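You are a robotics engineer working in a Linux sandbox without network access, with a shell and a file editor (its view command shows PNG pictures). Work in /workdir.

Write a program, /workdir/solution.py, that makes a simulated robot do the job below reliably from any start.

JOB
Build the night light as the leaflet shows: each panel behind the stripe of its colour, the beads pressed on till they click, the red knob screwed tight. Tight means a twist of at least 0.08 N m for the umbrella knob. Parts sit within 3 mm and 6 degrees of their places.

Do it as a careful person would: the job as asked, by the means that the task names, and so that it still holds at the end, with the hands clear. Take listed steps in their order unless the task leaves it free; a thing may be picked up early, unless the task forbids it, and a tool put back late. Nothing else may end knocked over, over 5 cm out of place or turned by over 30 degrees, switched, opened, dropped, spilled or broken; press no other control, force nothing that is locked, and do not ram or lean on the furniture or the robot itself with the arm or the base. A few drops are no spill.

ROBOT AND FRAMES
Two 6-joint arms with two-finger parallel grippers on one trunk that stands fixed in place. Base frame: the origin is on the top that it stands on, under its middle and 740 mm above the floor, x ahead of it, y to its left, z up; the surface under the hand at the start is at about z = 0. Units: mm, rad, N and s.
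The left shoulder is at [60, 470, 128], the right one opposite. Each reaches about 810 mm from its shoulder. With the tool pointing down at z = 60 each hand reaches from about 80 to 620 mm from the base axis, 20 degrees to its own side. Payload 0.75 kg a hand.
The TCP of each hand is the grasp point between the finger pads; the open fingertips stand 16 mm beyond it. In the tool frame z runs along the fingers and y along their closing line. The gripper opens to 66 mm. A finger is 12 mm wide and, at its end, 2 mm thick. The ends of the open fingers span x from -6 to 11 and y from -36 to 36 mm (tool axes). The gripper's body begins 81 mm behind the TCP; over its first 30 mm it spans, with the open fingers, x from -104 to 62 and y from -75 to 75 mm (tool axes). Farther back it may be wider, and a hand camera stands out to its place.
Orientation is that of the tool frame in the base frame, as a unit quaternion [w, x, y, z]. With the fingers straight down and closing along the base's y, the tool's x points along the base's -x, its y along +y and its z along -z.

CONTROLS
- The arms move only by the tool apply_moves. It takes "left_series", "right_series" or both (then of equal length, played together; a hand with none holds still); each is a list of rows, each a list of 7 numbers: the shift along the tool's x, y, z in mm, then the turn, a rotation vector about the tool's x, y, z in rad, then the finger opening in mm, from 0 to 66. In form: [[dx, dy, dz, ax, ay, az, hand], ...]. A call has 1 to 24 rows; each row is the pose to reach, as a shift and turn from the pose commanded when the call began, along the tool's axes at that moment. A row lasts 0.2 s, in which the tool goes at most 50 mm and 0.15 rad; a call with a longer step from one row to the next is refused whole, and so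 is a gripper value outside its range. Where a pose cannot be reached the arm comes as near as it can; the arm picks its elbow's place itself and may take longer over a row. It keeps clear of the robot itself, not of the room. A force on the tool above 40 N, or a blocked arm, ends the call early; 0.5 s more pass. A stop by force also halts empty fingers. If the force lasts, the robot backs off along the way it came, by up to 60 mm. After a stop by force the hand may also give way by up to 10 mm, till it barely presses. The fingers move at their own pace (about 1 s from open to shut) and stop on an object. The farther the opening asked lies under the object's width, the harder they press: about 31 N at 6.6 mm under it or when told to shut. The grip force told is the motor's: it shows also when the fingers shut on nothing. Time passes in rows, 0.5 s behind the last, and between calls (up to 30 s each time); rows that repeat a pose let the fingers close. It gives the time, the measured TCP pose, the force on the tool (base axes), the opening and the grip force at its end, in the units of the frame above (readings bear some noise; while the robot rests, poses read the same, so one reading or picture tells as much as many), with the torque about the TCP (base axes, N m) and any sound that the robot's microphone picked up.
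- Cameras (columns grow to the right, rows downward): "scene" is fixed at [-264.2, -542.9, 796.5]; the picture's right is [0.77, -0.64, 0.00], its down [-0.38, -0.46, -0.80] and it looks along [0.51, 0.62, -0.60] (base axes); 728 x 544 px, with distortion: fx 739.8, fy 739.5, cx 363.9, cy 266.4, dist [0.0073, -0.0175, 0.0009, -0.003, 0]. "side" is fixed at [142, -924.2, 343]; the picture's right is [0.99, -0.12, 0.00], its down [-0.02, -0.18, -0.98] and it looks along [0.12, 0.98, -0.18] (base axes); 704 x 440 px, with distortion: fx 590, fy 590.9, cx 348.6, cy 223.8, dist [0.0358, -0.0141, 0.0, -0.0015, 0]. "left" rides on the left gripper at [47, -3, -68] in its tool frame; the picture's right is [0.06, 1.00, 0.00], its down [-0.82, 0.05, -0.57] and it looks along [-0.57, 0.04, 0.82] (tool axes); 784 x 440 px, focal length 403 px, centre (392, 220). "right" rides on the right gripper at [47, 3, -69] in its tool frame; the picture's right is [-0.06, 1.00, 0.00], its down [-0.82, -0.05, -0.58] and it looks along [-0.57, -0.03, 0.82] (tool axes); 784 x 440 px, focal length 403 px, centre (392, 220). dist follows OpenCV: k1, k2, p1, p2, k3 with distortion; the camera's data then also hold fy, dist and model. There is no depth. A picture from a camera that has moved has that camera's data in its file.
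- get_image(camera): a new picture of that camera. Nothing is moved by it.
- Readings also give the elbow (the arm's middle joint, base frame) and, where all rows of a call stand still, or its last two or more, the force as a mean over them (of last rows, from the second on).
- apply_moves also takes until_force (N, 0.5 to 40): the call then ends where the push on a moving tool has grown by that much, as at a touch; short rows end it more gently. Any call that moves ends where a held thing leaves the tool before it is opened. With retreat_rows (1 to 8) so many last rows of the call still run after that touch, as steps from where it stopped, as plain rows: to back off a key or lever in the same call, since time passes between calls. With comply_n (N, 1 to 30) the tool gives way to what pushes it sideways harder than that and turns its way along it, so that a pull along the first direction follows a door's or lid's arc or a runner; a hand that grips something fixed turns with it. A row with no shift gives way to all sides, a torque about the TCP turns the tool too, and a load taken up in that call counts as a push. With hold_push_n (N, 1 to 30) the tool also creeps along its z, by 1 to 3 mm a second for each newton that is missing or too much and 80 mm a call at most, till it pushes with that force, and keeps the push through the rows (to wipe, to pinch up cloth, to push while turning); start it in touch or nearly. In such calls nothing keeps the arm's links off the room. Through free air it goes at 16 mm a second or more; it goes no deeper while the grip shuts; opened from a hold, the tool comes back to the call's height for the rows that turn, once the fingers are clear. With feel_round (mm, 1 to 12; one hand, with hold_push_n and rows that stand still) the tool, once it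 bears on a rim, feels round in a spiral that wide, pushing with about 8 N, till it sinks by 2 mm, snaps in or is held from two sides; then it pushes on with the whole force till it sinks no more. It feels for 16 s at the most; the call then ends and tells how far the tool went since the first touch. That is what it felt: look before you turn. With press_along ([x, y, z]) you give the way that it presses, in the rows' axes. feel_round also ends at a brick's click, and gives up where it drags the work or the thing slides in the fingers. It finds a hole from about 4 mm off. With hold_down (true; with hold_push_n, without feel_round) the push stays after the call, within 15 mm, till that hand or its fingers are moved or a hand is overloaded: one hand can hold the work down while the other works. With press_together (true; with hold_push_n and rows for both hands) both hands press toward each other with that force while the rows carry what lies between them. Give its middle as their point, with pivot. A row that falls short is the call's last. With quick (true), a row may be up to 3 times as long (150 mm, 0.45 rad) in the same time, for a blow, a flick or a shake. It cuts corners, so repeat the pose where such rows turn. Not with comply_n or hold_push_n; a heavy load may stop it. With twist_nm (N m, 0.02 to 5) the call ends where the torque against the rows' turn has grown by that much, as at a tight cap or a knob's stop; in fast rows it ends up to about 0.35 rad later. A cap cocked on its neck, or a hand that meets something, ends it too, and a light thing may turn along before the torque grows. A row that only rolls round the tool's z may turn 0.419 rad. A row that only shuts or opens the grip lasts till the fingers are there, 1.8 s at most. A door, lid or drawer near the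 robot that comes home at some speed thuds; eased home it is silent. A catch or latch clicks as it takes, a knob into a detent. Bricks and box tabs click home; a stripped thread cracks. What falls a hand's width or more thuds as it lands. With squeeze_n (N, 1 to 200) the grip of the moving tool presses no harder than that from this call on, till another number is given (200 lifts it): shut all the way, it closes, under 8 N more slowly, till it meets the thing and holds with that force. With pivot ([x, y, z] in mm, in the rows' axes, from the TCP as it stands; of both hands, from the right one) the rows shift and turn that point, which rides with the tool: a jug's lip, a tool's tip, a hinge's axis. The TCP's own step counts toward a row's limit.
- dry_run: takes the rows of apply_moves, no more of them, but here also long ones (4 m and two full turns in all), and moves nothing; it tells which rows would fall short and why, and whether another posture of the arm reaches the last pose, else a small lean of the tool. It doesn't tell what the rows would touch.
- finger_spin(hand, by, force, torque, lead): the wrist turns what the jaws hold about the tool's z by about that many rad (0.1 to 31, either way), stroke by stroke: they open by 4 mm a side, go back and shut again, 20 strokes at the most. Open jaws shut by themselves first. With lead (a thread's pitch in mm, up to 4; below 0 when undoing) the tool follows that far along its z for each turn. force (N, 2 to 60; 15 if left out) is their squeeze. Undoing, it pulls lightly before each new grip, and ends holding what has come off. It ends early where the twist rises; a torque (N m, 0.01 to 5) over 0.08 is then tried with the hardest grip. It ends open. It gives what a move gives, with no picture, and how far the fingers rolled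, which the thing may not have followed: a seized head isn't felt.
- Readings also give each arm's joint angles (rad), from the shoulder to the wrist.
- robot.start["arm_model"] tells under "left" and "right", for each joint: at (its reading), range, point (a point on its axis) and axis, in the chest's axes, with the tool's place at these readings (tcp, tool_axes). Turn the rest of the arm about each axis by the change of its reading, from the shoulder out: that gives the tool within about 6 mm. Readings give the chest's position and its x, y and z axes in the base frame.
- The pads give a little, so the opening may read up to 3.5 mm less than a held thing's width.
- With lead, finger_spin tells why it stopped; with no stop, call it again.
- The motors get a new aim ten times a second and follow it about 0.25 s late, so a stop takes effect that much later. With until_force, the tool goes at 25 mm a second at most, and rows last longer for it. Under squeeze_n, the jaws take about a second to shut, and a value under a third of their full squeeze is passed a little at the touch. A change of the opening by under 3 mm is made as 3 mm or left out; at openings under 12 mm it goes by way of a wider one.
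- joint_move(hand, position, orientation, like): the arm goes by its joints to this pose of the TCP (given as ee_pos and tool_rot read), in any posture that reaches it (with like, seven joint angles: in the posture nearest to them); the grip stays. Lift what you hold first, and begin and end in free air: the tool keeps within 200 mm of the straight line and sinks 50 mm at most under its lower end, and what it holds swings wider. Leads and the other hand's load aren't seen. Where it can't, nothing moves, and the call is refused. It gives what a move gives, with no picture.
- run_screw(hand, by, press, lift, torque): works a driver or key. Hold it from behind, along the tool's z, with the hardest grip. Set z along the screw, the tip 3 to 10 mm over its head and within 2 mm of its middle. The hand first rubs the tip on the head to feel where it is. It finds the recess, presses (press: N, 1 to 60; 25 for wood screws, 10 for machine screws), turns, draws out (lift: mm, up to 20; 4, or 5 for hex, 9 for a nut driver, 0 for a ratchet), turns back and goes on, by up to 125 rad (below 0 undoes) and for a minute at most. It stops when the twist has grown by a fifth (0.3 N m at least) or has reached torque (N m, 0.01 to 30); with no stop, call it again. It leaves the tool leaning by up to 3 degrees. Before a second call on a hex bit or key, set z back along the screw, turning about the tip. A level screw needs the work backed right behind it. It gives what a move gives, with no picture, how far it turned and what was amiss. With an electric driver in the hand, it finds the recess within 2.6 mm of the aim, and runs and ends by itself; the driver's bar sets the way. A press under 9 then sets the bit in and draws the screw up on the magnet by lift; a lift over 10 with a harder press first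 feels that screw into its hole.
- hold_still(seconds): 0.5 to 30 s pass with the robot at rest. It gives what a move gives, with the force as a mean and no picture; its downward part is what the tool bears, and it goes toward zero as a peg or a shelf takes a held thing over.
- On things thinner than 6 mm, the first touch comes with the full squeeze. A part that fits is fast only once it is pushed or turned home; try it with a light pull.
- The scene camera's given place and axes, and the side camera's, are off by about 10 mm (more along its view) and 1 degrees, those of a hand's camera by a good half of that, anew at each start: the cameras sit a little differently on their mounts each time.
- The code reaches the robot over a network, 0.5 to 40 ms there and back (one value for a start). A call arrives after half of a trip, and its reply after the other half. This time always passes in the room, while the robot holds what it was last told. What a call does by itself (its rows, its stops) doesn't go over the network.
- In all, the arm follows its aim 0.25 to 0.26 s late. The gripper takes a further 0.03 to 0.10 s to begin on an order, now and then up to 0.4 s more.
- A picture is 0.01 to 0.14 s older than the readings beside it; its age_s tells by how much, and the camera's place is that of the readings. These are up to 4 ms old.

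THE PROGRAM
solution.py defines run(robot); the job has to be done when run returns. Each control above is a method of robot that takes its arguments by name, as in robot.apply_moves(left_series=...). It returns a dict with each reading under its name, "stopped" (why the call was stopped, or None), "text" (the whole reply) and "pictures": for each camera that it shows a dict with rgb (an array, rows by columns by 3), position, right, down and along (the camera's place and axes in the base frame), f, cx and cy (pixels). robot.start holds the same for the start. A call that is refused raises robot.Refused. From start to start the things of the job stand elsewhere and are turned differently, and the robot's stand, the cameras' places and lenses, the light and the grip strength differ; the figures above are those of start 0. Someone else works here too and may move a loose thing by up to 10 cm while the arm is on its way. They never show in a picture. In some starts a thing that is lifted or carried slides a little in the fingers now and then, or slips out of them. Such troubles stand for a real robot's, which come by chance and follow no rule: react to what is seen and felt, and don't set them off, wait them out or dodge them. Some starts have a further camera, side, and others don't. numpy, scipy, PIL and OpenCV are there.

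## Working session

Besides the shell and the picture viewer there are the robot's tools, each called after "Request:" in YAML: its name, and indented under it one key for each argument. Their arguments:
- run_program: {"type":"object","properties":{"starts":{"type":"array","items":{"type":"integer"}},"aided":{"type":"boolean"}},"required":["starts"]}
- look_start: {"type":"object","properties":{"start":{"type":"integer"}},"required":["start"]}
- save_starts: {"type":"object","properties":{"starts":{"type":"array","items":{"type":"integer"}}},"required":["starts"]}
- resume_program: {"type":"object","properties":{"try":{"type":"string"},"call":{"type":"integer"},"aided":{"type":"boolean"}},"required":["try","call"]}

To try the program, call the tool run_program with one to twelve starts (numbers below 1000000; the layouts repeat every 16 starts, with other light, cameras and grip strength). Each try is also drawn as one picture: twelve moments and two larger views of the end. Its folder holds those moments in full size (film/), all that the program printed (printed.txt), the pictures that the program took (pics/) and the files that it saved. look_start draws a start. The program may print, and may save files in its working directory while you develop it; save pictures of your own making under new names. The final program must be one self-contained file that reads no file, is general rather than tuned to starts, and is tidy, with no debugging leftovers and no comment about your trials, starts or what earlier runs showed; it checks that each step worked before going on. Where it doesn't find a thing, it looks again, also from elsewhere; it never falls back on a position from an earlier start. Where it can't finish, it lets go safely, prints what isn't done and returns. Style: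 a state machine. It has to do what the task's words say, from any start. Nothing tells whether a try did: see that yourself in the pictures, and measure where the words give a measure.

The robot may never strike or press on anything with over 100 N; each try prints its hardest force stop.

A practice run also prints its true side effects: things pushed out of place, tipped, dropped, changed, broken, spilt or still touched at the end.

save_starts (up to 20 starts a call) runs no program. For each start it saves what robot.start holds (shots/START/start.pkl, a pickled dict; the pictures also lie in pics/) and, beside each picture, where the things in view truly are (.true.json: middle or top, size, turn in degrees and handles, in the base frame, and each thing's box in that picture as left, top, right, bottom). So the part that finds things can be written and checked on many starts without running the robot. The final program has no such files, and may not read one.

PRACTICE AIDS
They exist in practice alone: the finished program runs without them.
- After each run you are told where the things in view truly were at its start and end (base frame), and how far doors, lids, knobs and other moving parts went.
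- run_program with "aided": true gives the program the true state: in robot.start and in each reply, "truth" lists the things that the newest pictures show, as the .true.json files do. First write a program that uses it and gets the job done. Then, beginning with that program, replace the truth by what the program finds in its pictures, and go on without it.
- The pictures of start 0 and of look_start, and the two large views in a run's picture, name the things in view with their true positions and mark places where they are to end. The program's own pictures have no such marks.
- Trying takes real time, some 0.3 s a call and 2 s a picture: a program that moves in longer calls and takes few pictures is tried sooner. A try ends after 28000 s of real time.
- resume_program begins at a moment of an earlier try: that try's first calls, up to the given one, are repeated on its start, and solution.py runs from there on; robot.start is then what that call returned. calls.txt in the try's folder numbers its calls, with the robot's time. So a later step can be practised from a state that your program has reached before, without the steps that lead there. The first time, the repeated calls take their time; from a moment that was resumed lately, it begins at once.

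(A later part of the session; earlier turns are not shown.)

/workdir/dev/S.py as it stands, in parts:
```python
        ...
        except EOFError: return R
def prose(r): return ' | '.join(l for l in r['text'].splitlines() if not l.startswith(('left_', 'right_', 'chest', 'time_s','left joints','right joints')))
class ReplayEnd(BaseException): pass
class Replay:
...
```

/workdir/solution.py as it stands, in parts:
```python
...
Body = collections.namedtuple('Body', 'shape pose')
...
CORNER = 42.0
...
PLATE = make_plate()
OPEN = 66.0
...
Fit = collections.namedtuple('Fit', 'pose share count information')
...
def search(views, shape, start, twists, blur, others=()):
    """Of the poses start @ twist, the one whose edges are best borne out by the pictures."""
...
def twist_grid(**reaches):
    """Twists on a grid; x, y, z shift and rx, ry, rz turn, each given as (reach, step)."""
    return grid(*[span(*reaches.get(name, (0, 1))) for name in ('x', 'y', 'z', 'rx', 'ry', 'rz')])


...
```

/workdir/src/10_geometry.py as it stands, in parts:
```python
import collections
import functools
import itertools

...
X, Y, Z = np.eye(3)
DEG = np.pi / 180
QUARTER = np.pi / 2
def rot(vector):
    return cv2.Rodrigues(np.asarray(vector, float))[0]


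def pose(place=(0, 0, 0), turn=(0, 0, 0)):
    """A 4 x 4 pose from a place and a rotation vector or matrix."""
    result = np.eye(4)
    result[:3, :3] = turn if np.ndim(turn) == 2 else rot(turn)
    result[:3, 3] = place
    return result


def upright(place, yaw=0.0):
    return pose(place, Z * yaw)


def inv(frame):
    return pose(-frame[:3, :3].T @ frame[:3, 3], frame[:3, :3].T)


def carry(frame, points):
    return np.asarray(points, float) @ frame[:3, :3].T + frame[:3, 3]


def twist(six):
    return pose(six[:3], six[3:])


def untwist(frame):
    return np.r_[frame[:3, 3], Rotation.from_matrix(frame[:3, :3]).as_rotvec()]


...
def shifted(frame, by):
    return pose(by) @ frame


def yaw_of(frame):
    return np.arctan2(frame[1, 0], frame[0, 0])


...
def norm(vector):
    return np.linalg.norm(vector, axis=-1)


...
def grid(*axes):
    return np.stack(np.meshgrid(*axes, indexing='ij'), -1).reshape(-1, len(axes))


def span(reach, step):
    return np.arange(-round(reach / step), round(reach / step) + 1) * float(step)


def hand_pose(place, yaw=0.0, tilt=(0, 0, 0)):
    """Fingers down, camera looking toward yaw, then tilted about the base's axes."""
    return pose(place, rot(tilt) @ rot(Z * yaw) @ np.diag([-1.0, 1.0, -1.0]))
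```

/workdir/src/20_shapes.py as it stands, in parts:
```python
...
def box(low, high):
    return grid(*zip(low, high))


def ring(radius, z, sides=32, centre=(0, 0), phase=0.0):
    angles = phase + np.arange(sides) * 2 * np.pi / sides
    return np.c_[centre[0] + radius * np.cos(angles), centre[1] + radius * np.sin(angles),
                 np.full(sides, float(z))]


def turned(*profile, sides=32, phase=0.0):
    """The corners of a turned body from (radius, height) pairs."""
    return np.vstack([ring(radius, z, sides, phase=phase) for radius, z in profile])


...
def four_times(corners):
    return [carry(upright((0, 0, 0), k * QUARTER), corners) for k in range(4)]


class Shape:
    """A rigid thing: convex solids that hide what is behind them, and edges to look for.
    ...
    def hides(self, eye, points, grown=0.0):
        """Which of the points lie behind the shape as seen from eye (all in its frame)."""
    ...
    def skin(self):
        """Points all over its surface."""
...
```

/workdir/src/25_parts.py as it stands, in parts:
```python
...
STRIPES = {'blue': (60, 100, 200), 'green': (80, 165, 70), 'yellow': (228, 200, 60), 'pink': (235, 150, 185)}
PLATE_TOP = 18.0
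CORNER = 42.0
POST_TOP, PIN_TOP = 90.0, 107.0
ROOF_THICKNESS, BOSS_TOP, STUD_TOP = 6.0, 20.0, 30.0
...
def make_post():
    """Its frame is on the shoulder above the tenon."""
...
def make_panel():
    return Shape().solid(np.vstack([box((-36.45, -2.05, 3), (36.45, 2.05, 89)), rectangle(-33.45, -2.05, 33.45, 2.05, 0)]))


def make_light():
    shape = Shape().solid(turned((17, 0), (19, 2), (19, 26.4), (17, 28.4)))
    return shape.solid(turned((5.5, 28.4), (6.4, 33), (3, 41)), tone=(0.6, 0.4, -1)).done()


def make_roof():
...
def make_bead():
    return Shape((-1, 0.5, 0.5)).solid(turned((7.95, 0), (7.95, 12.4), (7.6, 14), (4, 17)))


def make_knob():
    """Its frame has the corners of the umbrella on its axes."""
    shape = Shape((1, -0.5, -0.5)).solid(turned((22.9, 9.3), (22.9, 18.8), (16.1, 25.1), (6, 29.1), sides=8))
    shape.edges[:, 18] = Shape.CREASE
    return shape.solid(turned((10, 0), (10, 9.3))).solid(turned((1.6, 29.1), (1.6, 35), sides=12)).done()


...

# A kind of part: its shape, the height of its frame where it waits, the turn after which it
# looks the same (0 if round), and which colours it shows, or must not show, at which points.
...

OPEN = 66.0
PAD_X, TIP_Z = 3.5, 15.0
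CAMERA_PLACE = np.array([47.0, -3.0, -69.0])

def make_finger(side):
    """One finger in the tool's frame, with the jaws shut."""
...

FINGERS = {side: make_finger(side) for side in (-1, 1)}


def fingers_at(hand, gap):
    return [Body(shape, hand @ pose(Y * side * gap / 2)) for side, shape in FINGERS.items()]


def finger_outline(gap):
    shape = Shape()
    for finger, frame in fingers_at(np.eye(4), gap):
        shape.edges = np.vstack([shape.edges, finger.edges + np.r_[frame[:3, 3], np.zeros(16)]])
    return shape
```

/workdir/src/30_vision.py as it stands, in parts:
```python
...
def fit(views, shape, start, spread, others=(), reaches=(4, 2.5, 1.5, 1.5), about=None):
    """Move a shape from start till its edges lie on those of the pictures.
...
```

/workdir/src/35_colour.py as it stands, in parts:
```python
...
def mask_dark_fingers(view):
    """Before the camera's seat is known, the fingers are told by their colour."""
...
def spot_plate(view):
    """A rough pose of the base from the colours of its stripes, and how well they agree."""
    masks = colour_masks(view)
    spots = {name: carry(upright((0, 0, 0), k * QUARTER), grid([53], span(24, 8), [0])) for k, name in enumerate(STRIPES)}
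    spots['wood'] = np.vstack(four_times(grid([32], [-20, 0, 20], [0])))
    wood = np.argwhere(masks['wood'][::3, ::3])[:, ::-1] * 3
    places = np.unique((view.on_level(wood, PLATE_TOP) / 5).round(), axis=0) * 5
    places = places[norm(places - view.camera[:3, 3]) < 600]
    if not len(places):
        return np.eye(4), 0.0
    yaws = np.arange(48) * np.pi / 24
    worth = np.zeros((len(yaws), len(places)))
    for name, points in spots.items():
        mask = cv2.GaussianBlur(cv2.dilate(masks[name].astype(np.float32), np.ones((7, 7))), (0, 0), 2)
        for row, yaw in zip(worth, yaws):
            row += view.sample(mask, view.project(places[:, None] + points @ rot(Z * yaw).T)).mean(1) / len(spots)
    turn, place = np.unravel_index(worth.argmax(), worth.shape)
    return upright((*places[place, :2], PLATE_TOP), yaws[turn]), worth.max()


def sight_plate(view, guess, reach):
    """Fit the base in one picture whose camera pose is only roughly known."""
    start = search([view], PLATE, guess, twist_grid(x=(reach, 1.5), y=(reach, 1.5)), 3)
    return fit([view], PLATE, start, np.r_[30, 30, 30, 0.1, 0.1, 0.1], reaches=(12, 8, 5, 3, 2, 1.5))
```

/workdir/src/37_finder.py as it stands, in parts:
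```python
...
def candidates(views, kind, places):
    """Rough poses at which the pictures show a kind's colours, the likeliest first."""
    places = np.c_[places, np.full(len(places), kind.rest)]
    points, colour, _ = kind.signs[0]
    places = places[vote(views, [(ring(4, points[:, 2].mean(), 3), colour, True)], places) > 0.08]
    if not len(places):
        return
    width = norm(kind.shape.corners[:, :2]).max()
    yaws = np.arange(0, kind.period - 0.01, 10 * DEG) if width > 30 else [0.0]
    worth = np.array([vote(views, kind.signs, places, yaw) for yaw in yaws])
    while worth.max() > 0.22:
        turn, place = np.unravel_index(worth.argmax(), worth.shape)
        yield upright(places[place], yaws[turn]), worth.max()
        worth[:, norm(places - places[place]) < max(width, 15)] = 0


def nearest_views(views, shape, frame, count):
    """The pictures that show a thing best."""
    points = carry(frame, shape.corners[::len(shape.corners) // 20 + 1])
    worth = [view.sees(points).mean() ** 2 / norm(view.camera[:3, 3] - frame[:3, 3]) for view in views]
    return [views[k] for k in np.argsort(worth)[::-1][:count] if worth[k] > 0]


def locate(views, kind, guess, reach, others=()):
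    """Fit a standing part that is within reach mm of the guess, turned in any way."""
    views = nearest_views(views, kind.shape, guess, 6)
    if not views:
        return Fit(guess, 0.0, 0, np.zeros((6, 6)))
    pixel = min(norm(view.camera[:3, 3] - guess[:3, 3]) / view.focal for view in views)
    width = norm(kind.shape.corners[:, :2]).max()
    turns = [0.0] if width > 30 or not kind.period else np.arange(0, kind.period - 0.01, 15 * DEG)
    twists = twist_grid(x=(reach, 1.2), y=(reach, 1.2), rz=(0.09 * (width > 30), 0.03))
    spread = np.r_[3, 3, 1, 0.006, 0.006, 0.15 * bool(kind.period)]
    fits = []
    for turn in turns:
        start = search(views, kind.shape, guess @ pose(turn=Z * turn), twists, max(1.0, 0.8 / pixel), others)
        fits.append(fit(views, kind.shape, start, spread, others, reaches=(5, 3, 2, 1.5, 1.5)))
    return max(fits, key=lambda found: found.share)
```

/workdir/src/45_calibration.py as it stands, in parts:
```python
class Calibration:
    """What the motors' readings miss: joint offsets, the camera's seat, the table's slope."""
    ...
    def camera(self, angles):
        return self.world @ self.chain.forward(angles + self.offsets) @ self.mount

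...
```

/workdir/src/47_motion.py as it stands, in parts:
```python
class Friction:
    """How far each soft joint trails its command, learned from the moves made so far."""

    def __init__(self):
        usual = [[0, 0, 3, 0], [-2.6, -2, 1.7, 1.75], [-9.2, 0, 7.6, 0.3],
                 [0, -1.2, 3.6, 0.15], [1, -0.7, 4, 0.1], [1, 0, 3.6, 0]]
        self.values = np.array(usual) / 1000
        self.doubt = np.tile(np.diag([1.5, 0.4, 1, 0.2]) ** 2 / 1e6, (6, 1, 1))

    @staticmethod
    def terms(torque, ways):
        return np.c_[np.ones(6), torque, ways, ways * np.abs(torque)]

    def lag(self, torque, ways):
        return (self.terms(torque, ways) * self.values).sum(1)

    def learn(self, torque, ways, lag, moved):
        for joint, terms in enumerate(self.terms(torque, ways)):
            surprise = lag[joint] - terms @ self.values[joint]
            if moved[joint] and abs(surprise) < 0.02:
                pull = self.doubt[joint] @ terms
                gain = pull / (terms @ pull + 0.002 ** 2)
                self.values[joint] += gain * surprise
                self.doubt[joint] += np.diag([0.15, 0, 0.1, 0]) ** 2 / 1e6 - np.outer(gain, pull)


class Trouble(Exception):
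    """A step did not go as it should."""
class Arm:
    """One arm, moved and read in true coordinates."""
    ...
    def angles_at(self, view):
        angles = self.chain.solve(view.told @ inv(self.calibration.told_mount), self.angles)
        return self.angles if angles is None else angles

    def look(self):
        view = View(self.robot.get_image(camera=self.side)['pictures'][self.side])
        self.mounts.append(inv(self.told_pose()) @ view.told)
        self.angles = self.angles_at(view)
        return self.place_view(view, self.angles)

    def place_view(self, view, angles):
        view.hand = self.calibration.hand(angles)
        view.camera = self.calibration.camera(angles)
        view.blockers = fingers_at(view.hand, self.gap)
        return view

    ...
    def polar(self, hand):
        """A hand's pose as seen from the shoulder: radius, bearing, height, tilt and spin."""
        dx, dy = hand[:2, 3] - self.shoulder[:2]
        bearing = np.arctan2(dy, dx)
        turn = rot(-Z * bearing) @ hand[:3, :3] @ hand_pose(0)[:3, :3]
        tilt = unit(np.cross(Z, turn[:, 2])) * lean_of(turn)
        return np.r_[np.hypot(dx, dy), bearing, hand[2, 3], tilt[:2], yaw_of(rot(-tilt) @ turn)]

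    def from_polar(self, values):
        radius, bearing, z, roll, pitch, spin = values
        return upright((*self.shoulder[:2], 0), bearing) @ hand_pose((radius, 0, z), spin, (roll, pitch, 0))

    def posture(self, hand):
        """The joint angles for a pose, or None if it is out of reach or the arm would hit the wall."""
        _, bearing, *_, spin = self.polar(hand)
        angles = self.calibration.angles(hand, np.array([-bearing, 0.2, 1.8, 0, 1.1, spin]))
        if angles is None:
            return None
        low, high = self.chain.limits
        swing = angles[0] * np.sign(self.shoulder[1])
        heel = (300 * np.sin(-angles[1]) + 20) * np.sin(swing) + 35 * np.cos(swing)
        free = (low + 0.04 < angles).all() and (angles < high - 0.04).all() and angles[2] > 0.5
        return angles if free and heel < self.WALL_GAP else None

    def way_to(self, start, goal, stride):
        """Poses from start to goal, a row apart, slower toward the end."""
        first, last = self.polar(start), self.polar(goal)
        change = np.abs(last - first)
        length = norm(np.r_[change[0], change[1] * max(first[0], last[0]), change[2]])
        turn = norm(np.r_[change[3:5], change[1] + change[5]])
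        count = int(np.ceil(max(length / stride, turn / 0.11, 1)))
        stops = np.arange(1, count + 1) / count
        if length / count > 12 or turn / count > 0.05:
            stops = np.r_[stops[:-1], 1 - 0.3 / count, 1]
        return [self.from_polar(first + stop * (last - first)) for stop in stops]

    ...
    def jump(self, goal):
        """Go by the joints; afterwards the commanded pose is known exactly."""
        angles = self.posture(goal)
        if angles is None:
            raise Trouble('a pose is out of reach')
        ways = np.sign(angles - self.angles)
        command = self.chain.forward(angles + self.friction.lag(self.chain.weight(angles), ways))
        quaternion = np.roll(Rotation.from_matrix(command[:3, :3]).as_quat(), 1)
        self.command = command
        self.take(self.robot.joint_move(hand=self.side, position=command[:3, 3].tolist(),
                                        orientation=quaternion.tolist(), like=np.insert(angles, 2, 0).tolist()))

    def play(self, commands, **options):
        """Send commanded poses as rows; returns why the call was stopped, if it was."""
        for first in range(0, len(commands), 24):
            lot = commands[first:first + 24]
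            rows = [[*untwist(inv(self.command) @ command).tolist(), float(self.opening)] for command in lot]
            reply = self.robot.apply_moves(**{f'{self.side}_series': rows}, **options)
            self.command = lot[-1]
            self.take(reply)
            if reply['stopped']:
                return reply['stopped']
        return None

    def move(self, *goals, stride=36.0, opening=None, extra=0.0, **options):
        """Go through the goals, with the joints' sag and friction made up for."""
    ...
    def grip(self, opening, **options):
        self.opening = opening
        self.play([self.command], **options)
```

View /workdir/v/a.png

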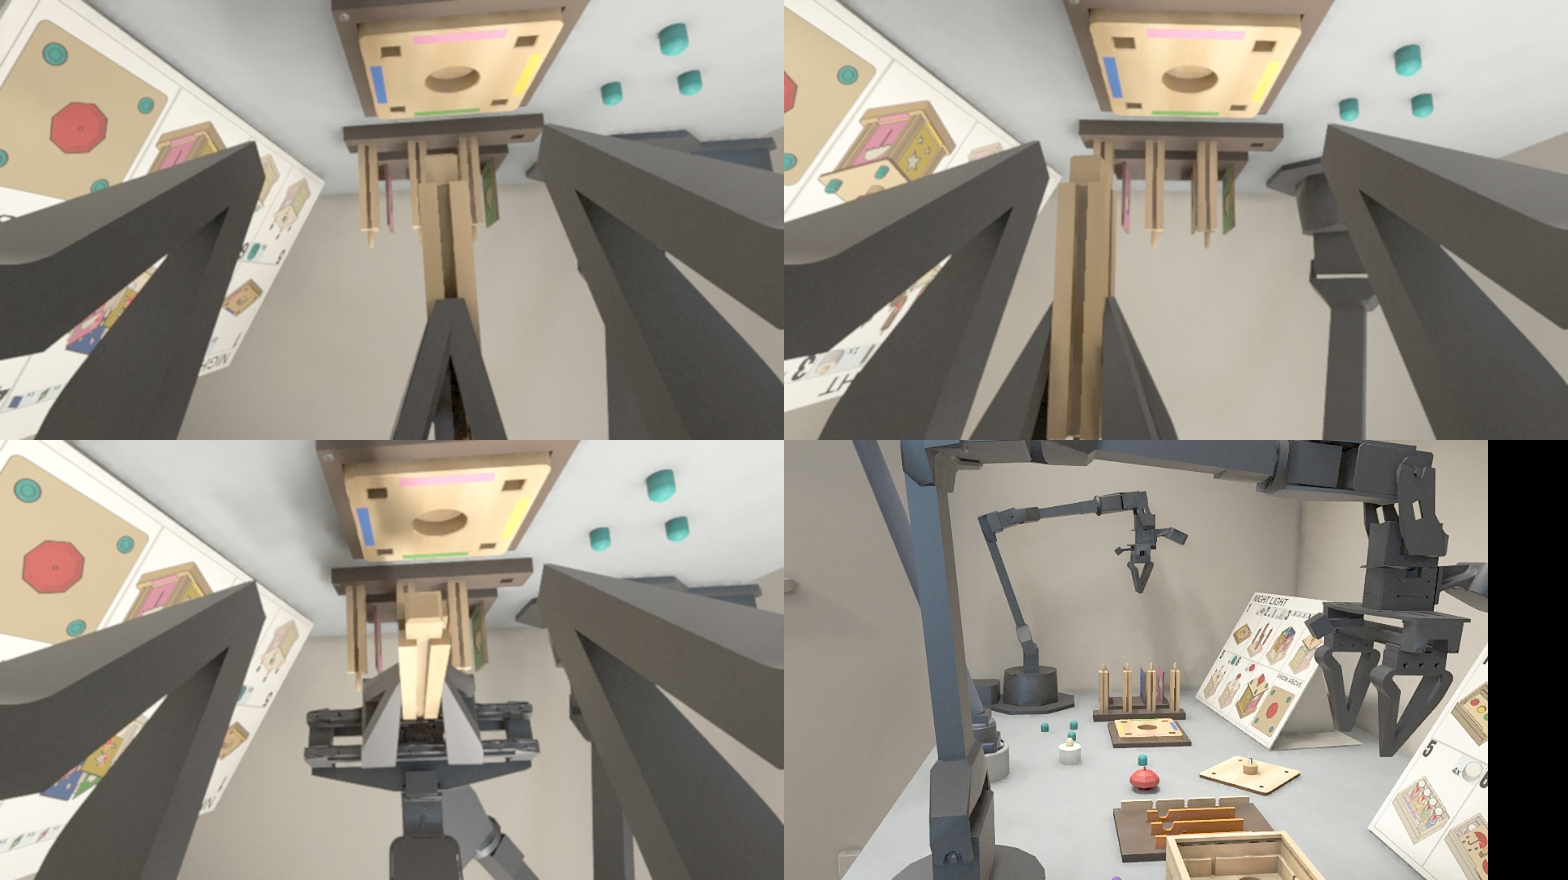

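```bash
cd /workdir && python3 - <<'E'
s=open('src/25_parts.py').read()
a=s.index("# A kind of part"); b=s.index("OPEN = 66.0")
new='''
def block(half_x, half_y, low, high):
    return Shape().solid(box((-half_x, -half_y, low), (half_x, half_y, high)), False)


JIG = block(73, 73, -18, -9).solid(box((-60, -60, -9), (60, 60, -0.7)), False)
TRUNK = Shape().solid(turned((55, 0), (55, 110)), False).solid(turned((32, 110), (32, 600)), False)
ARM_FOOT = Shape().solid(turned((105, 0), (105, 14)), False).solid(turned((65, 14), (65, 170)), False)


@dataclasses.dataclass(eq=False)
class Kind:
    """A kind of part, and how it is found, held and fitted."""

    name: str
    shape: Shape
    signs: list             # points at which it shows a colour, or must not show it
    width: float            # between the fingers
    pinch: tuple            # where the pads take it
    entry: float            # how far above its seat it first meets it
    period: float = 0.0     # the turn after which it looks the same; 0 if it is round
    flats: tuple = ()       # the turns of the hand that put the pads on faces; any if empty
    tilt: float = 0.0       # how far the hand may lean in taking it
    rest: float = 0.0       # the height of its frame where it waits
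    rack: Shape = None      # the piece of rack that it waits in

    @property
    def radius(self):
        return norm(self.shape.corners[:, :2]).max()

    @property
    def top(self):
        return self.shape.corners[:, 2].max()


POST = Kind('post', make_post(),
            [(np.vstack([ring(6, 88, 4), ring(4, 70, 4), [(0, 0, 98)]]), 'timber', True),
             (np.vstack([ring(5, 20, 4), ring(5, 45, 4)]), 'timber', True),
             (np.vstack([ring(20, 100, 8), ring(6, 122, 3)]), 'wood', False)],
            width=18, pinch=(0, 0, 50), entry=12, period=QUARTER, flats=np.arange(4) * QUARTER,
            rest=16, rack=block(26, 26, -16, -0.7))
PANELS = [Kind(f'{colour} panel', make_panel(),
               [(grid(span(30, 15), [0], [68, 76, 84]), colour, True), (grid([-43, 43], [0], [84]), colour, False),
                (grid(span(30, 30), [0], [99]), colour, False)],
               width=4, pinch=(-11, 0, 70), entry=POST_TOP, period=np.pi, flats=(0, np.pi),
               rest=3, rack=block(49, 22, -3, 9)) for colour in STRIPES]
LIGHT = Kind('light', make_light(), [(ring(2.5, 34, 4), 'flame', True), (ring(14, 27, 8), 'pale', True)],
             width=38, pinch=(0, 0, 21), entry=POCKET_DEPTH, tilt=20 * DEG)
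ROOF = Kind('roof', make_roof(),
            [(np.vstack(four_times(grid([53], [-53, -25, 0, 25], [6]))), 'wood', True), (ring(25, 6, 8), 'wood', True),
             (np.vstack(four_times(grid([70], [-45, 0, 45], [0]))), 'wood', False)],
            width=24, pinch=(0, 0, 15), entry=PIN_TOP - POST_TOP, period=QUARTER, tilt=40 * DEG)
BEAD = Kind('bead', make_bead(), [(ring(4, 9, 6), 'teal', True), (ring(19, 9, 8), 'teal', False)],
            width=16, pinch=(0, 0, 10), entry=PIN_TOP - POST_TOP - ROOF_THICKNESS, tilt=40 * DEG)
KNOB = Kind('knob', make_knob(), [(ring(16, 18, 8), 'red', True), (ring(34, 18, 8), 'red', False)],
            width=42.5, pinch=(0, 0, 16), entry=STUD_TOP - BOSS_TOP, period=np.pi / 4,
            flats=(np.arange(8) + 0.5) * np.pi / 4, tilt=30 * DEG)

'''
s=s[:a].rstrip('\n')+'\n\n'+new+s[b:]
s=s.replace("PLATE_TOP = 18.0\n","PLATE_TOP, POCKET_DEPTH = 18.0, 10.0\n")
s=s.replace("PAD_X, TIP_Z = 3.5, 15.0\n","PADS = pose((3.5, 0, 9))\n")
s=s.replace("FINGERS = {side: make_finger(side) for side in (-1, 1)}\n","FINGERS = {side: make_finger(side) for side in (-1, 1)}\nPALM = np.vstack([grid(np.linspace(-104, 62, 30), span(75, 5), [-81]), grid(np.linspace(35, 70, 8), span(20, 5), [-55])])\n")
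open('src/25_parts.py','w').write(s)
s=open('src/10_geometry.py').read().replace("import collections\n","import collections\nimport dataclasses\n"); open('src/10_geometry.py','w').write(s)
s=open('src/37_finder.py').read()
s=s.replace("    width = norm(kind.shape.corners[:, :2]).max()\n","").replace("width","kind.radius"); open('src/37_finder.py','w').write(s)
E
cat > src/50_planning.py <<'E'


# ---------------------------------------------------------------- planning

class Space:
    """The free room for the hand, and what it carries, among some bodies."""

    CELL, ORIGIN, SIZE = 2.0, np.array([-300, -500]), (600, 620)
    MARGINS = (1, 3, 6, 10, 16)

    def __init__(self, arm, bodies, opening, load=None):
        self.arm = arm
        heights = np.full(self.SIZE, -99, np.float32)
        solids = [carry(frame, solid) for shape, frame in bodies for solid in shape.solids]
        for solid in sorted(solids, key=lambda corners: corners[:, 2].max()):
            cv2.fillConvexPoly(heights, cv2.convexHull(self.cells(solid)[:, ::-1].copy()), solid[:, 2].max())
        discs = [cv2.getStructuringElement(cv2.MORPH_ELLIPSE, (margin | 1,) * 2) for margin in self.MARGINS]
        self.levels = np.array([np.maximum(cv2.dilate(heights, disc) + margin, 0.1 * margin ** 2 * (margin > 6) + 1)
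                                for disc, margin in zip(discs, self.MARGINS)])
        moving = fingers_at(np.eye(4), opening) + ([load] if load else [])
        self.points = np.vstack([PALM] + [carry(frame, shape.skin) for shape, frame in moving])

    def cells(self, points):
        cells = ((points[:, :2] - self.ORIGIN) / self.CELL).round()
        return np.clip(cells, 0, np.array(self.SIZE) - 1).astype(np.int32)

    def clearance(self, hand):
        """The widest of the margins that the hand keeps there; 0 if it touches or cannot get there."""
        points = carry(hand, self.points)
        x, y = self.cells(points).T
        kept = (points[:, 2] > self.levels[:, x, y]).all(1).sum()
        return self.MARGINS[kept - 1] if kept and self.arm.posture(hand) is not None else 0

    def passable(self, stops, margin):
        """Whether the way through these polar poses keeps the margin, less of it near its ends."""
        for first, last in zip(stops, stops[1:]):
            count = int(self.arm.stretch(first, last) / 12) + 1
            for place in np.linspace(last, first, count, endpoint=False):
                leeway = min(self.arm.stretch(place, stops[0]), self.arm.stretch(place, stops[-1]))
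                if self.clearance(self.arm.from_polar(place)) < min(margin, max(leeway / 4 - 2, 1)):
                    return False
        return True

    def route(self, start, goal):
        """The poses to go through, up and over whatever stands between; None if there is no way."""
        first, last = self.arm.polar(start), self.arm.polar(goal)

        @functools.cache
        def stop(share, aside, height):
            place = first + share * (last - first) + [aside, 0, 0, 0, 0, 0]
            for place[2] in np.arange(max(height, place[2]), place[2] - 1, -15):
                if self.arm.posture(self.arm.from_polar(place)) is not None:
                    break
            return place

        ways = [[first, last]]
        for early, late, aside, height in itertools.product((0, 0.15, 0.4), (1, 0.85, 0.6), (0, 60, -60), range(90, 300, 25)):
            ways.append([first, stop(early, aside * (early > 0), height), stop(late, aside * (late < 1), height), last])
        ways.sort(key=lambda stops: sum(map(self.arm.stretch, stops, stops[1:])))
        for margin, stops in itertools.product((16, 10, 6), ways):
            if self.passable(stops, margin):
                return [self.arm.from_polar(place) for before, place in zip(stops, stops[1:])
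                        if place is last or self.arm.stretch(before, place) > 1]
        return None


def share_in_sight(hand, points, bodies):
    """How many of the points no body would hide from the hand's camera."""
    eye, hidden = carry(hand, CAMERA_PLACE), np.zeros(len(points), bool)
    for shape, frame in bodies:
        hidden |= shape.hides(carry(inv(frame), eye), carry(inv(frame), points))
    return 1 - hidden.mean()


def backed(hand, by):
    return hand @ pose(-Z * by)


def aimed(target, yaw, tilt, distance):
    """The pose of the hand from which its camera has the target well in the picture."""
    hand = hand_pose(0, yaw, rot(Z * yaw) @ np.r_[tilt, 0])
    return shifted(hand, target - carry(hand, CAMERA_PLACE + distance * rot(Y * -21 * DEG) @ Z))
E
python3 - <<'E'
s=open('/workdir/src/47_motion.py').read()
a=s.index("    def way_to("); b=s.index("        stops = np.arange(1, count + 1) / count")
s=s[:a]+'''    @staticmethod
    def stretch(first, last):
        """How long the way between two polar poses is, with turns counted at the hand's edge."""
        change = last - first
        return norm(change * [1, max(first[0], last[0]), 1, 90, 90, 60])

    def way_to(self, start, goal, stride):
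        """Poses from start to goal, a row apart, slower toward the end."""
        first, last = self.polar(start), self.polar(goal)
        change = last - first
        length = norm(change[:3] * [1, max(first[0], last[0]), 1])
        turn = norm(np.r_[change[3:5], max(abs(change[5] - change[1]), abs(change[5] + change[1]))])
        count = int(np.ceil(max(length / stride, turn / 0.13, 1)))
'''+s[b:]
open('/workdir/src/47_motion.py','w').write(s)
E
cat > src/55_setup.py <<'E'


# ------------------------------------------------------------------- setup

# Poses from which the table is looked over: radius, bearing, height, outward lean, spin (mm, degrees).
LOOKOUTS = [(270, -31, 250, 0, -49), (380, -20, 220, -20, -150), (380, -65, 280, -20, -150), (460, -65, 280, 0, -45),
            (460, -65, 240, -10, 30), (460, -50, 260, 0, 120), (300, -80, 280, 0, 150), (260, -75, 230, 0, -170),
            (320, -30, 220, 0, 30), (330, -55, 240, 0, -100)]
# Views of the base that move every joint: yaw, two tilts (degrees) and distance.
TOUR = [(-150, -25, 20, 230), (-150, 25, 0, 270), (-120, 25, -20, 330), (-30, -25, -20, 330), (30, -25, 20, 270),
        (60, -25, -20, 330), (30, 25, -20, 270), (-30, 25, -20, 330), (-30, 25, 20, 230)]


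def lookouts(arm):
    return [arm.from_polar((radius, bearing * DEG, z, 0, lean * DEG, spin * DEG))
            for radius, bearing, z, lean, spin in LOOKOUTS]


def park(arm):
    """Take an idle arm over to its own side."""
    side = np.sign(arm.shoulder[1])
    if arm.hand[1, 3] * side < 300:
        arm.jump(hand_pose((380, 440 * side, 240)))


def calibrate(arm):
    """Find the base, and learn from views of it where the hand truly is.

    Returns the base's pose and the pictures taken.
    """
    views, sightings = [], []

    def sight(view, guess, reach):
        found = sight_plate(view, guess, reach)
        views.append(view)
        if found.share > 0.7 and found.count > 200:
            sightings.append((view, found._replace(pose=inv(view.camera) @ found.pose)))
        return upright((*found.pose[:2, 3], PLATE_TOP), yaw_of(found.pose))

    def solve(plate):
        return arm.calibration.solve([(arm.angles_at(view), found) for view, found in sightings], plate)

    for lookout in lookouts(arm):
        arm.jump(lookout)
        view = mask_dark_fingers(arm.look())
        plate = sight(view, spot_plate(view), 9)
        if sightings:
            break
    else:
        raise Trouble('the base is nowhere to be seen')
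    for yaw, roll, pitch, distance in TOUR:
        plate, _ = solve(plate)
        hand = aimed(plate[:3, 3], yaw * DEG, np.array([roll, pitch]) * DEG, distance)
        if arm.posture(hand) is not None:
            arm.move(hand)
            sight(mask_dark_fingers(arm.look()), plate, 24)
    first = arm.mounts[0]
    mount = first @ twist(np.mean([untwist(inv(first) @ mount) for mount in arm.mounts], 0))
    arm.calibration = Calibration(arm.chain, mount)
    plate, misfits = solve(plate)
    while misfits.max() > 4 and len(sightings) > 5:
        del sightings[misfits.argmax()]
        plate, misfits = solve(plate)
    if len(sightings) < 5 or misfits.max() > 4:
        raise Trouble('the views of the base do not agree')

    for view in views:
        view.camera, view.usable[:] = arm.calibration.mount, True
    fingers = fit(views[1::2], finger_outline(arm.gap), np.eye(4), Z.tolist() * 0 + [0, 0, 0, 0, 0, 0.05], reaches=(12, 8, 4, 2, 1.5))
    fingers = fit(views[1::2], finger_outline(arm.gap), fingers.pose, [1, 1, 1, 0, 0, 0.05], reaches=(3, 2, 1.5))
    arm.calibration.fingers = fingers.pose
    return plate, [arm.place_view(view, arm.angles_at(view)) for view in views]
E
sed -i 's/Z.tolist() \* 0 + //' src/55_setup.py
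python3 - <<'E'
s=open('/workdir/src/35_colour.py').read()
s=s.replace('''"""A rough pose of the base from the colours of its stripes, and how well they agree."""''','''"""A rough pose of the base from the colours of its stripes."""''').replace("return np.eye(4), 0.0","return np.eye(4)").replace("yaws[turn]), worth.max()","yaws[turn])")
open('/workdir/src/35_colour.py','w').write(s)
E
cd dev; python3 - <<'E'
from S import *
r=Replay('010_start3'); arm=Arm(r,'left')
print(arm.polar(hand_pose((290,330,250),-80*DEG))*[1,57.3,1,57.3,57.3,57.3])
for L,h in zip(LOOKOUTS,lookouts(arm)): print(L,h[:3,3],arm.posture(h))
t=time.time(); [arm.posture(h) for _ in range(100)]; print((time.time()-t)*10,'ms')
t=time.time(); print([len(k.shape.skin) for k in (POST,PANELS[0],ROOF,KNOB,BEAD,LIGHT)],len(FINGERS[1].skin),len(PALM),time.time()-t)
E
```

```text
[269.29 -31.3  250.     0.     0.   -48.7 ]
(270, -31, 250, 0, -49) [291.34 330.84 250.  ] [ 0.54 -0.29  1.81 -0.    1.63 -0.86]
(380, -20, 220, -20, -150) [416.98 339.93 220.  ] [ 0.35 -0.15  1.81 -0.    1.13 -2.62]
(380, -65, 280, -20, -150) [220.49 125.5  280.  ] [ 1.13 -0.15  1.61 -0.    1.34 -2.62]
(460, -65, 280, 0, -45) [254.3  53.  280. ] [ 1.13  0.43  0.79 -0.    1.92 -0.79]
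(460, -65, 240, -10, 30) [254.3  53.  240. ] [1.13 0.23 1.24 0.   1.5  0.52]
(460, -50, 260, 0, 120) [355.58 117.52 260.  ] [0.87 0.39 0.91 0.   1.83 2.09]
(300, -80, 280, 0, 150) [111.99 174.46 280.  ] [ 1.4  -0.18  1.6   0.    1.72  2.62]
(260, -75, 230, 0, -170) [127.19 218.76 230.  ] None
(320, -30, 220, 0, 30) [337.03 309.9  220.  ] [ 0.52 -0.13  1.74  0.    1.53  0.52]
(330, -55, 240, 0, -100) [249.18 199.58 240.  ] [ 0.96 -0.1   1.64 -0.    1.6  -1.75]
1.4978241920471191 ms
[686, 552, 1475, 450, 176, 468] 625 1002 0.010220050811767578
```

```bash
cd /workdir && sed -i 's/max(abs(change\[5\] - change\[1\]), abs(change\[5\] + change\[1\]))/max(abs(change[5]), abs(change[5] + change[1]))/' src/47_motion.py && sed -i 's/(260, -75, 230, 0, -170)/(300, -70, 230, 0, -165)/' src/55_setup.py && cat > src/60_bench.py <<'E'


# ------------------------------------------------------------------- bench

@dataclasses.dataclass(eq=False)
class Part:
    kind: Kind
    pose: np.ndarray = None     # None while its place is not known, or it is in the hand
    slot: int = None            # which of its kind's places in the night light it has got

    @property
    def body(self):
        return Body(self.kind.shape, self.pose)


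# The leaflet's order: each part with the corner or side that it goes to.
LEAFLET = [(LIGHT, 0), *((POST, k) for k in range(4)), *zip(PANELS, range(4)), (ROOF, 0),
           *((BEAD, k) for k in range(4)), (KNOB, 0)]


class Bench:
    """What is known of the things on the table."""

    def __init__(self, plate, shoulder):
        self.plate = plate
        self.parts = [Part(kind) for kind, _ in LEAFLET]
        self.fixtures = [Body(TRUNK, np.eye(4)), Body(ARM_FOOT, upright((*shoulder[:2], 0))), Body(JIG, plate)]
        places = grid(np.arange(0, 760, 4), np.arange(-300, 800, 4))
        self.places = places[norm(places - shoulder[:2]) < 770]

    def bodies(self, but=None):
        return self.fixtures + [part.body for part in self.parts if part.pose is not None and part is not but]

    def waiting(self, kind):
        return [part for part in self.parts if part.kind is kind and part.slot is None]

    def fitted(self, kind, slot=0):
        return next(part for part in self.parts if part.kind is kind and part.slot == slot % 4)

    def discover(self, views, kind, near=None):
        """Give places to the waiting parts of a kind that have none."""
        lost = [part for part in self.waiting(kind) if part.pose is None]
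        places = self.places if near is None else self.places[norm(self.places - near[:2]) < 170]
        places = places[np.abs(carry(inv(self.plate), np.c_[places, places[:, 0]])[:, :2]).max(1) > 70]
        for guess, _ in itertools.islice(candidates(views, kind, places), 2 * len(lost) + 4) if lost else ():
            taken = [part.pose[:2, 3] for part in self.parts if part.pose is not None]
            if taken and norm(np.array(taken) - guess[:2, 3]).min() < 13:
                continue
            found = locate(views, kind, guess, 10, self.bodies())
            if found.share > 0.55 and found.count > 25:
                lost.pop().pose = found.pose
                if kind.rack:
                    self.fixtures.append(Body(kind.rack, found.pose))
                if not lost:
                    return

    def anchors(self, kind, slot):
        """The fitted parts that hold this one; none if the base does."""
        if kind in PANELS:
            return [self.fitted(POST, slot - 1), self.fitted(POST, slot)]
        if kind is ROOF:
            return [self.fitted(POST, k) for k in range(4)]
        if kind is BEAD:
            return [self.fitted(ROOF), self.fitted(POST, slot)]
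        return [self.fitted(ROOF)] if kind is KNOB else []

    def seat(self, kind, slot):
        """The pose in which a part is to end."""
        side = self.plate @ upright((0, 0, 0), slot * QUARTER)
        if kind is LIGHT:
            return shifted(side, -Z * POCKET_DEPTH)
        if kind is POST:
            return side @ pose((CORNER, CORNER, 0))
        if kind is KNOB:
            return upright(carry(self.fitted(ROOF).pose, Z * BOSS_TOP))
        tops = np.array([carry(part.pose, Z * POST_TOP) for part in self.anchors(kind, slot) if part.kind is POST])
        if kind is BEAD:
            return upright(tops[0] + Z * ROOF_THICKNESS)
        if kind is ROOF:
            yaw = np.angle(np.sum((tops[:, 0] + 1j * tops[:, 1]) * np.exp(-1j * (np.arange(4) + 0.5) * QUARTER)))
            return upright(tops.mean(0), yaw)
        along = tops[1] - tops[0]
        return upright(tops.mean(0) - Z * POST_TOP, np.arctan2(along[1], along[0]))

    def review(self, view, kind, slot, load):
        """Look again at what a part's seat depends on."""
        anchors = self.anchors(kind, slot)
        if not anchors:
            found = fit([view], PLATE, self.plate, [1.5, 1.5, 1, 0.002, 0.002, 0.005], self.bodies() + load, (6, 3, 2, 1.5))
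            if found.share > 0.6:
                self.plate = found.pose
        for part in anchors:
            self.refit(view, part, load)

    def refit(self, view, part, load=(), spread=(1.2, 1.2, 0.7, 0.004, 0.004, 0.02)):
        found = fit([view], part.kind.shape, part.pose, np.array(spread), [*self.bodies(part), *load], (8, 4, 2.5, 1.5))
        if found.share > 0.45 and found.count > 25:
            part.pose = found.pose
        return found
E
cat > src/70_job.py <<'E'


# --------------------------------------------------------------------- job

def leaning(yaw, tilt):
    """The pads' frame with the camera looking toward yaw and the fingers leant by tilt, away from it."""
    return hand_pose(0, yaw, rot(Z * yaw) @ Y * -tilt)


def back_off(kind):
    """How far the hand draws back till its fingertips are well above a part."""
    return max(kind.top - kind.pinch[2] + 14, 55 - kind.pinch[2])


class Job:
    """The state machine: each state does one step and returns the next state."""

    def __init__(self, robot):
        self.robot = robot
        self.arm = Arm(robot, 'left')
        self.bench = None
        self.todo = list(LEAFLET)
        self.part = self.held = self.grasp = None
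        self.turn = np.eye(4)

    @property
    def kind(self):
        return self.todo[0][0]

    @property
    def load(self):
        return [] if self.held is None else [Body(self.kind.shape, self.arm.hand @ self.held)]

    @property
    def wide(self):
        return min(self.kind.width + 19, OPEN)

    # Getting about.

    def travel(self, goal, opening=None):
        load = None if self.held is None else Body(self.kind.shape, self.held)
        space = Space(self.arm, self.bench.bodies(), max(self.arm.gap, opening or 0), load)
        way = space.route(self.arm.hand, goal)
        if way is None:
            raise Trouble('there is no free way')
        if self.arm.move(*way, opening=opening):
            raise Trouble('the hand met something')

    def best_hand(self, options, part, back, marks):
        """Of (pose of the hand, cost, tag) the one that is free, handy and lets the camera see the marks."""
        bodies = self.bench.bodies(part)
        space = Space(self.arm, bodies, self.wide)
        spin = self.arm.polar(self.arm.hand)[5]
        best = None
        for hand, cost, tag in sorted(options, key=lambda option: option[1]):
            if best and cost >= best[0]:
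                break
            clearance = min(space.clearance(hand), 10)
            if clearance:
                clearance = min(clearance, *(space.clearance(backed(hand, by)) for by in (back / 2, back)))
            if clearance:
                own = self.arm.polar(hand)[5]
                cost += 10 / clearance - 1 + 0.15 * abs(own - spin) + 0.1 * own ** 2
                cost += 5 * (1 - share_in_sight(backed(hand, back / 2), marks, bodies))
                if not best or cost < best[0]:
                    best = cost, hand, tag
        return best

    def plan_grasp(self, part):
        kind = part.kind
        tilts = span(kind.tilt, 10 * DEG)
        options = []
        for yaw, tilt in itertools.product(kind.flats if len(kind.flats) else np.arange(24) * 15 * DEG, tilts):
            pinch = rot(Z * yaw) @ kind.pinch
            cost = 4 * abs(tilt) + (kind is ROOF) * np.cos(2 * yaw) ** 2
            options.append((part.pose @ pose(pinch) @ leaning(yaw, tilt) @ inv(PADS), cost, part))
        return self.best_hand(options, part, back_off(kind), carry(part.pose, kind.shape.skin[::9] * [1, 1, 0.8] + 4 * Z))

    def hand_at(self, height):
        """Where the hand has the part that high over its seat."""
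        return shifted(self.bench.seat(*self.todo[0]), Z * height) @ self.turn @ inv(self.held)

    def off_seat(self):
        """How far the part in the hand is from its seat."""
        return carry(self.arm.hand, self.held[:3, 3]) - self.bench.seat(*self.todo[0])[:3, 3]

    def check_load(self, view):
        """See how the part lies in the fingers."""
        if self.arm.gap < self.kind.width - 3.6:
            raise Trouble('the part is not in the fingers')
        shape, pads, bodies = self.kind.shape, view.hand @ PADS, self.bench.bodies()
        spread = np.array([2, 0.5, 2, 0.015, 0.04, 0.02])
        start = view.hand @ self.held
        found = fit([view], shape, start, spread, bodies, (12, 8, 4, 2.5, 1.5), pads)
        self.held = inv(view.hand) @ found.pose
        return found

    def sight_seat(self):
        view = self.arm.look()
        self.check_load(view)
        self.bench.review(view, *self.todo[0], self.load)

    # The states.

    def start(self):
        park(Arm(self.robot, 'right'))
        plate, views = calibrate(self.arm)
        self.bench = Bench(plate, self.arm.shoulder)
        for lookout in lookouts(self.arm)[1:7][::-1]:
            self.arm.move(lookout)
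            views.append(self.arm.look())
        for kind in (POST, *PANELS, LIGHT, ROOF, KNOB, BEAD):
            self.bench.discover(views, kind)
        return self.choose

    def choose(self):
        if not self.todo:
            return self.finish
        parts = [part for part in self.bench.waiting(self.kind) if part.pose is not None]
        if not parts:
            return self.seek
        plans = [plan for plan in map(self.plan_grasp, parts) if plan]
        if not plans:
            raise Trouble('the part cannot be reached')
        _, self.grasp, self.part = min(plans, key=lambda plan: plan[0])
        return self.approach

    def seek(self):
        views = []
        for lookout in sorted(lookouts(self.arm), key=lambda hand: self.arm.stretch(self.arm.polar(hand), self.arm.polar(self.arm.hand))):
            self.travel(lookout, OPEN)
            views.append(self.arm.look())
            self.bench.discover(views, self.kind)
            if any(part.pose is not None for part in self.bench.waiting(self.kind)):
                return self.choose
        raise Trouble('the part is nowhere to be seen')

    def approach(self):
        part, before = self.part, self.part.pose
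        self.travel(backed(self.grasp, back_off(self.kind)), self.wide)
        view = self.arm.look()
        found = locate([view], self.kind, before, 4, self.bench.bodies(part), known=True)
        if found.share < 0.45:
            part.pose = None
            self.bench.discover([view], self.kind, before[:3, 3])
            return self.choose
        part.pose = found.pose
        self.grasp = part.pose @ inv(before) @ self.grasp
        return self.take

    def take(self):
        part, arm = self.part, self.arm
        relative = inv(part.pose) @ self.grasp
        arm.move(backed(self.grasp, 6), stride=20)
        if self.bench.refit(arm.look(), part).share < 0.4:
            arm.move(backed(arm.hand, back_off(self.kind)), stride=20)
            part.pose = None
            return self.choose
        arm.move(part.pose @ relative, stride=4)
        view = arm.look()
        self.bench.refit(view, part)
        self.held, part.pose = inv(view.hand) @ part.pose, None
        arm.grip(0)
        self.check_load(arm.look())
        arm.move(shifted(arm.hand, Z * 22), stride=8)
        self.check_load(arm.look())
        return self.bring

    def bring(self):
        kind, options = self.kind, []
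        hover = kind.entry + 14 + (PIN_TOP - POST_TOP) * (kind in PANELS)
        for yaw in np.arange(0, 2 * np.pi - 0.01, kind.period if kind.period and kind is not KNOB else 15 * DEG):
            self.turn = upright((0, 0, 0), yaw)
            if self.arm.posture(self.hand_at(hover)) is not None:
                options.append((self.hand_at(0), 0, self.turn))
        marks = carry(self.bench.seat(*self.todo[0]), ring(kind.radius, 3, 12))
        best = self.best_hand(options, None, back_off(kind), marks)
        if not best:
            raise Trouble('the seat cannot be reached')
        self.turn = best[2]
        self.travel(self.hand_at(hover))
        return self.insert

    def insert(self):
        arm, entry = self.arm, self.kind.entry
        for height in (entry + 6, entry + 2):
            self.sight_seat()
            arm.move(self.hand_at(height), stride=5)
        self.sight_seat()
        for height in sorted({entry - 5, max(entry - 20, -2), -2}, reverse=True):
            arm.move(self.hand_at(height), stride=5 if height > entry - 21 else 10)
            self.sight_seat()
            if self.off_seat()[2] > max(height, 0) + 2.5:
                raise Trouble('it does not go in')
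        return self.release

    def release(self):
        arm, part = self.arm, self.part
        arm.move(arm.hand)
        part.pose, part.slot, self.held = arm.hand @ self.held, self.todo[0][1], None
        arm.grip(self.wide)
        arm.move(backed(arm.hand, back_off(self.kind)), stride=14)
        self.bench.refit(arm.look(), part)
        self.todo.pop(0)
        return self.choose

    def finish(self):
        self.travel(lookouts(self.arm)[0], OPEN)
        return None


def run(robot):
    job = Job(robot)
    state = job.start
    while state:
        state = state()
E
python3 - <<'E'
s=open('/workdir/src/37_finder.py').read()
a=s.index("def locate(")
s=s[:a]+'''def locate(views, kind, guess, reach, others=(), known=False):
    """Fit a standing part that is within reach mm of the guess; its turn may be known or not."""
    views = nearest_views(views, kind.shape, guess, 6)
    if not views:
        return Fit(guess, 0.0, 0, np.zeros((6, 6)))
    pixel = min(norm(view.camera[:3, 3] - guess[:3, 3]) / view.focal for view in views)
    large = kind.radius > 30
    turns = [0.0] if known or large or not kind.period else np.arange(0, kind.period - 0.01, 15 * DEG)
    twists = twist_grid(x=(reach, 1.2), y=(reach, 1.2), rz=(0.09 * large, 0.03))
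    spread = np.r_[3, 3, 1, 0.006, 0.006, 0.15 * bool(kind.period)]
    fits = []
    for turn in turns:
        start = search(views, kind.shape, guess @ pose(turn=Z * turn), twists, max(1.0, 0.8 / pixel), others)
        fits.append(fit(views, kind.shape, start, spread, others, reaches=(5, 3, 2, 1.5, 1.5)))
    return max(fits, key=lambda found: found.share)
'''
open('/workdir/src/37_finder.py','w').write(s)
E
cat > dev/harness.py <<'E'


# ======================= development harness =======================
import pickle as _pk, os as _os, time as _tm, zlib as _zl, base64 as _b64, sys as _sys, traceback as _tb
np.set_printoptions(precision=2, suppress=True, linewidth=200)
_RESUME = None
_STOP = None
_LOG = []
def note(*a):
    line = ' '.join(str(x) for x in a); _LOG.append(line)
    with open('trace.txt', 'a') as f: f.write(line + '\n')
class Rec:
    def __init__(s, robot):
        s._r = robot; s.start = robot.start; s.Refused = robot.Refused; s.n = 0
        s.f = open('rec.pkl', 'wb'); s._put(('start', {}, robot.start))
    def _put(s, item):
        _pk.dump(item, s.f); s.f.flush()
    def __getattr__(s, name):
        fn = getattr(s._r, name)
        def call(**kw):
            s.n += 1
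            try: r = fn(**kw)
            except s.Refused as e:
                s._put((name, kw, ('refused', str(e)))); note('REFUSED', s.n, e); raise
            if name == 'get_image': s._put((name, kw, {**r, 'pictures': {c: {**p, 'rgb': None} for c, p in r['pictures'].items()}}))
            else:
                s._put((name, kw, r)); p = prose(r)
                if r['stopped'] or any(w in p for w in ('leant', 'out of reach', 'ound', 'click', 'thud', 'crack')) or name not in ('apply_moves', 'joint_move') or len(kw) > 1 and name == 'apply_moves': note('  !!', s.n, name, r['stopped'], p)
            return r
        return call
def prose(r): return ' | '.join(l for l in r['text'].splitlines() if not l.startswith(('left_', 'right_', 'chest', 'time_s', 'left joints', 'right joints')))
def six(t): return (np.r_[t[:3], t[3:] / DEG]).round(2)
def _name(shape):
    for k in (POST, *PANELS, LIGHT, ROOF, BEAD, KNOB):
        if k.shape is shape: return k.name
    return 'plate' if shape is PLATE else 'other'
_SHARED = [PLATE, JIG, TRUNK, ARM_FOOT] + [x for k in (POST, *PANELS, LIGHT, ROOF, BEAD, KNOB) for x in (k, k.shape, k.rack) if x is not None]
_CLASSES = {c.__name__: c for c in (Job, Arm, Bench, Part, Chain, Calibration, Friction, Body, Fit)}
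def _dump(job, state, robot):
    import io
    class P(_pk.Pickler):
        def persistent_id(s, o):
            if o is robot: return ('robot',)
            if isinstance(o, View): return ('none',)
            if isinstance(o, type) and o.__name__ in _CLASSES: return ('class', o.__name__)
            if isinstance(o, dict) and 'text' in o and 'stopped' in o and 'pictures' in o: return ('reply', {k: v for k, v in o.items() if k != 'pictures'})
            for i, x in enumerate(_SHARED):
                if o is x: return ('shared', i)
        def reducer_override(s, o):
            if type(o) in (Body, Fit): return type(o), tuple(o)
            return NotImplemented
    b = io.BytesIO(); P(b, 2).dump((job, state)); return b.getvalue()
def _load(data, robot):
    import io
    class U(_pk.Unpickler):
        def persistent_load(s, p): return {'robot': lambda: robot, 'none': lambda: None, 'class': lambda: _CLASSES[p[1]], 'reply': lambda: p[1], 'shared': lambda: _SHARED[p[1]]}[p[0]]()
    return U(io.BytesIO(data)).load()
_FITS = []
def _instrument(robot, job):
    global fit
    plain = fit; look = Arm.look; move = Arm.move
    def fit(views, shape, start, spread, others=(), *a, **k):
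        f = plain(views, shape, start, spread, others, *a, **k)
        if len(views) == 1 and getattr(views[0], 'n', None) and job.bench:
            v = views[0]; about = v.hand @ PADS if _sys._getframe(1).f_code.co_name in ('check_load', '<listcomp>') else start
            note(f'    fit#{v.n} {_sys._getframe(1).f_code.co_name} {_name(shape)} s{f.share:.2f} n{f.count}', six(untwist(inv(about) @ f.pose @ inv(start) @ about)))
            _FITS.append(dict(n=v.n, name=_name(shape), start=start, pose=f.pose, camera=v.camera, hand=v.hand, gap=job.arm.gap, others=[(_SHARED.index(b.shape), b.pose) for b in others if any(b.shape is x for x in _SHARED)]))
        return f
    def look2(s):
        v = look(s); v.n = robot.n; return v
    def move2(s, *goals, **k):
        r = move(s, *goals, **k)
        if job.bench:
            e = np.r_[s.hand[:3, 3] - goals[-1][:3, 3], untwist(s.hand @ inv(goals[-1]))[3:]]
            note(f'  move#{robot.n} {_sys._getframe(1).f_code.co_name} x{len(goals)} to', goals[-1][:3, 3].round(1), 'err', six(e), 'F', s.force, 'gap', s.gap, *(('off', job.off_seat()) if job.held is not None and _sys._getframe(1).f_code.co_name not in ('take',) else ()))
        return r
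    Arm.look = look2; Arm.move = move2
def run(robot):
    robot = Rec(robot); t0 = _tm.time()
    if _RESUME:
        job, name, robot.n = *_load(_b64.b64decode(_RESUME[0]), robot), _RESUME[1]; state = getattr(job, name)
        for k, v in Job.__dict__.get('_defaults', {}).items(): job.__dict__.setdefault(k, v)
    else: job = Job(robot); state = job.start
    _instrument(robot, job); _os.makedirs('states', exist_ok=True)
    try:
        while state:
            note(f'== {robot.n} t={job.arm.reply["time_s"]:.0f} real={_tm.time()-t0:.0f} {state.__name__}', *((job.kind.name, job.todo[0][1]) if job.todo else ()))
            open(f'states/{robot.n}_{state.__name__}.pkl', 'wb').write(_dump(job, state.__name__, robot))
            if _STOP and _STOP(job, state.__name__): break
            was = state.__name__
            state = job.step(state) if hasattr(job, 'step') else state()
            if was == 'start' and job.bench:
                note('plate', job.bench.plate[:3, 3], yaw_of(job.bench.plate) / DEG, [(p.kind.name, None if p.pose is None else p.pose[:2, 3].round().tolist()) for p in job.bench.parts])
    except Exception:
        note(_tb.format_exc()); print(_tb.format_exc()[-600:])
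    _pk.dump(_FITS, open('fits.pkl', 'wb'))
    print('left', len(job.todo), 'calls', robot.n, 'sim', job.arm.reply['time_s'], 'real', round(_tm.time() - t0))
E
cat > dev/build.py <<'E'
"""build.py            final build
build.py dev [stop=N] [resume=RUN:CALL] [files]"""
import glob,sys,os,base64
def source(): return ''.join(open(f).read() for f in sorted(glob.glob('/workdir/src/*.py')))
if __name__=='__main__':
    s=source()
    for a in sys.argv[1:]:
        if a=='dev': s+=open('/workdir/dev/harness.py').read()
        elif a.startswith('stop='): s+=f'\n_STOP=lambda job,name: len(LEAFLET)-len(job.todo)>={a[5:]}\n'
        elif a.startswith('resume='):
            run,call=a[7:].split(':'); f=sorted(glob.glob(f'/workdir/runs/{run}*/states/{call}*.pkl' if '_' in call else f'/workdir/runs/{run}*/states/{call}_*.pkl'),key=os.path.getmtime)[0]; print(f)
            s+=f'\n_RESUME=({base64.b64encode(open(f,"rb").read())!r},{call.split("_")[0]})\n'
        else: s+='\n\n'+open(a).read()
    open('/workdir/solution.py','w').write(s)
    compile(s,'solution.py','exec'); print(len(s.splitlines()),'lines')
E
python3 dev/build.py dev
```

```text
1517 lines
```

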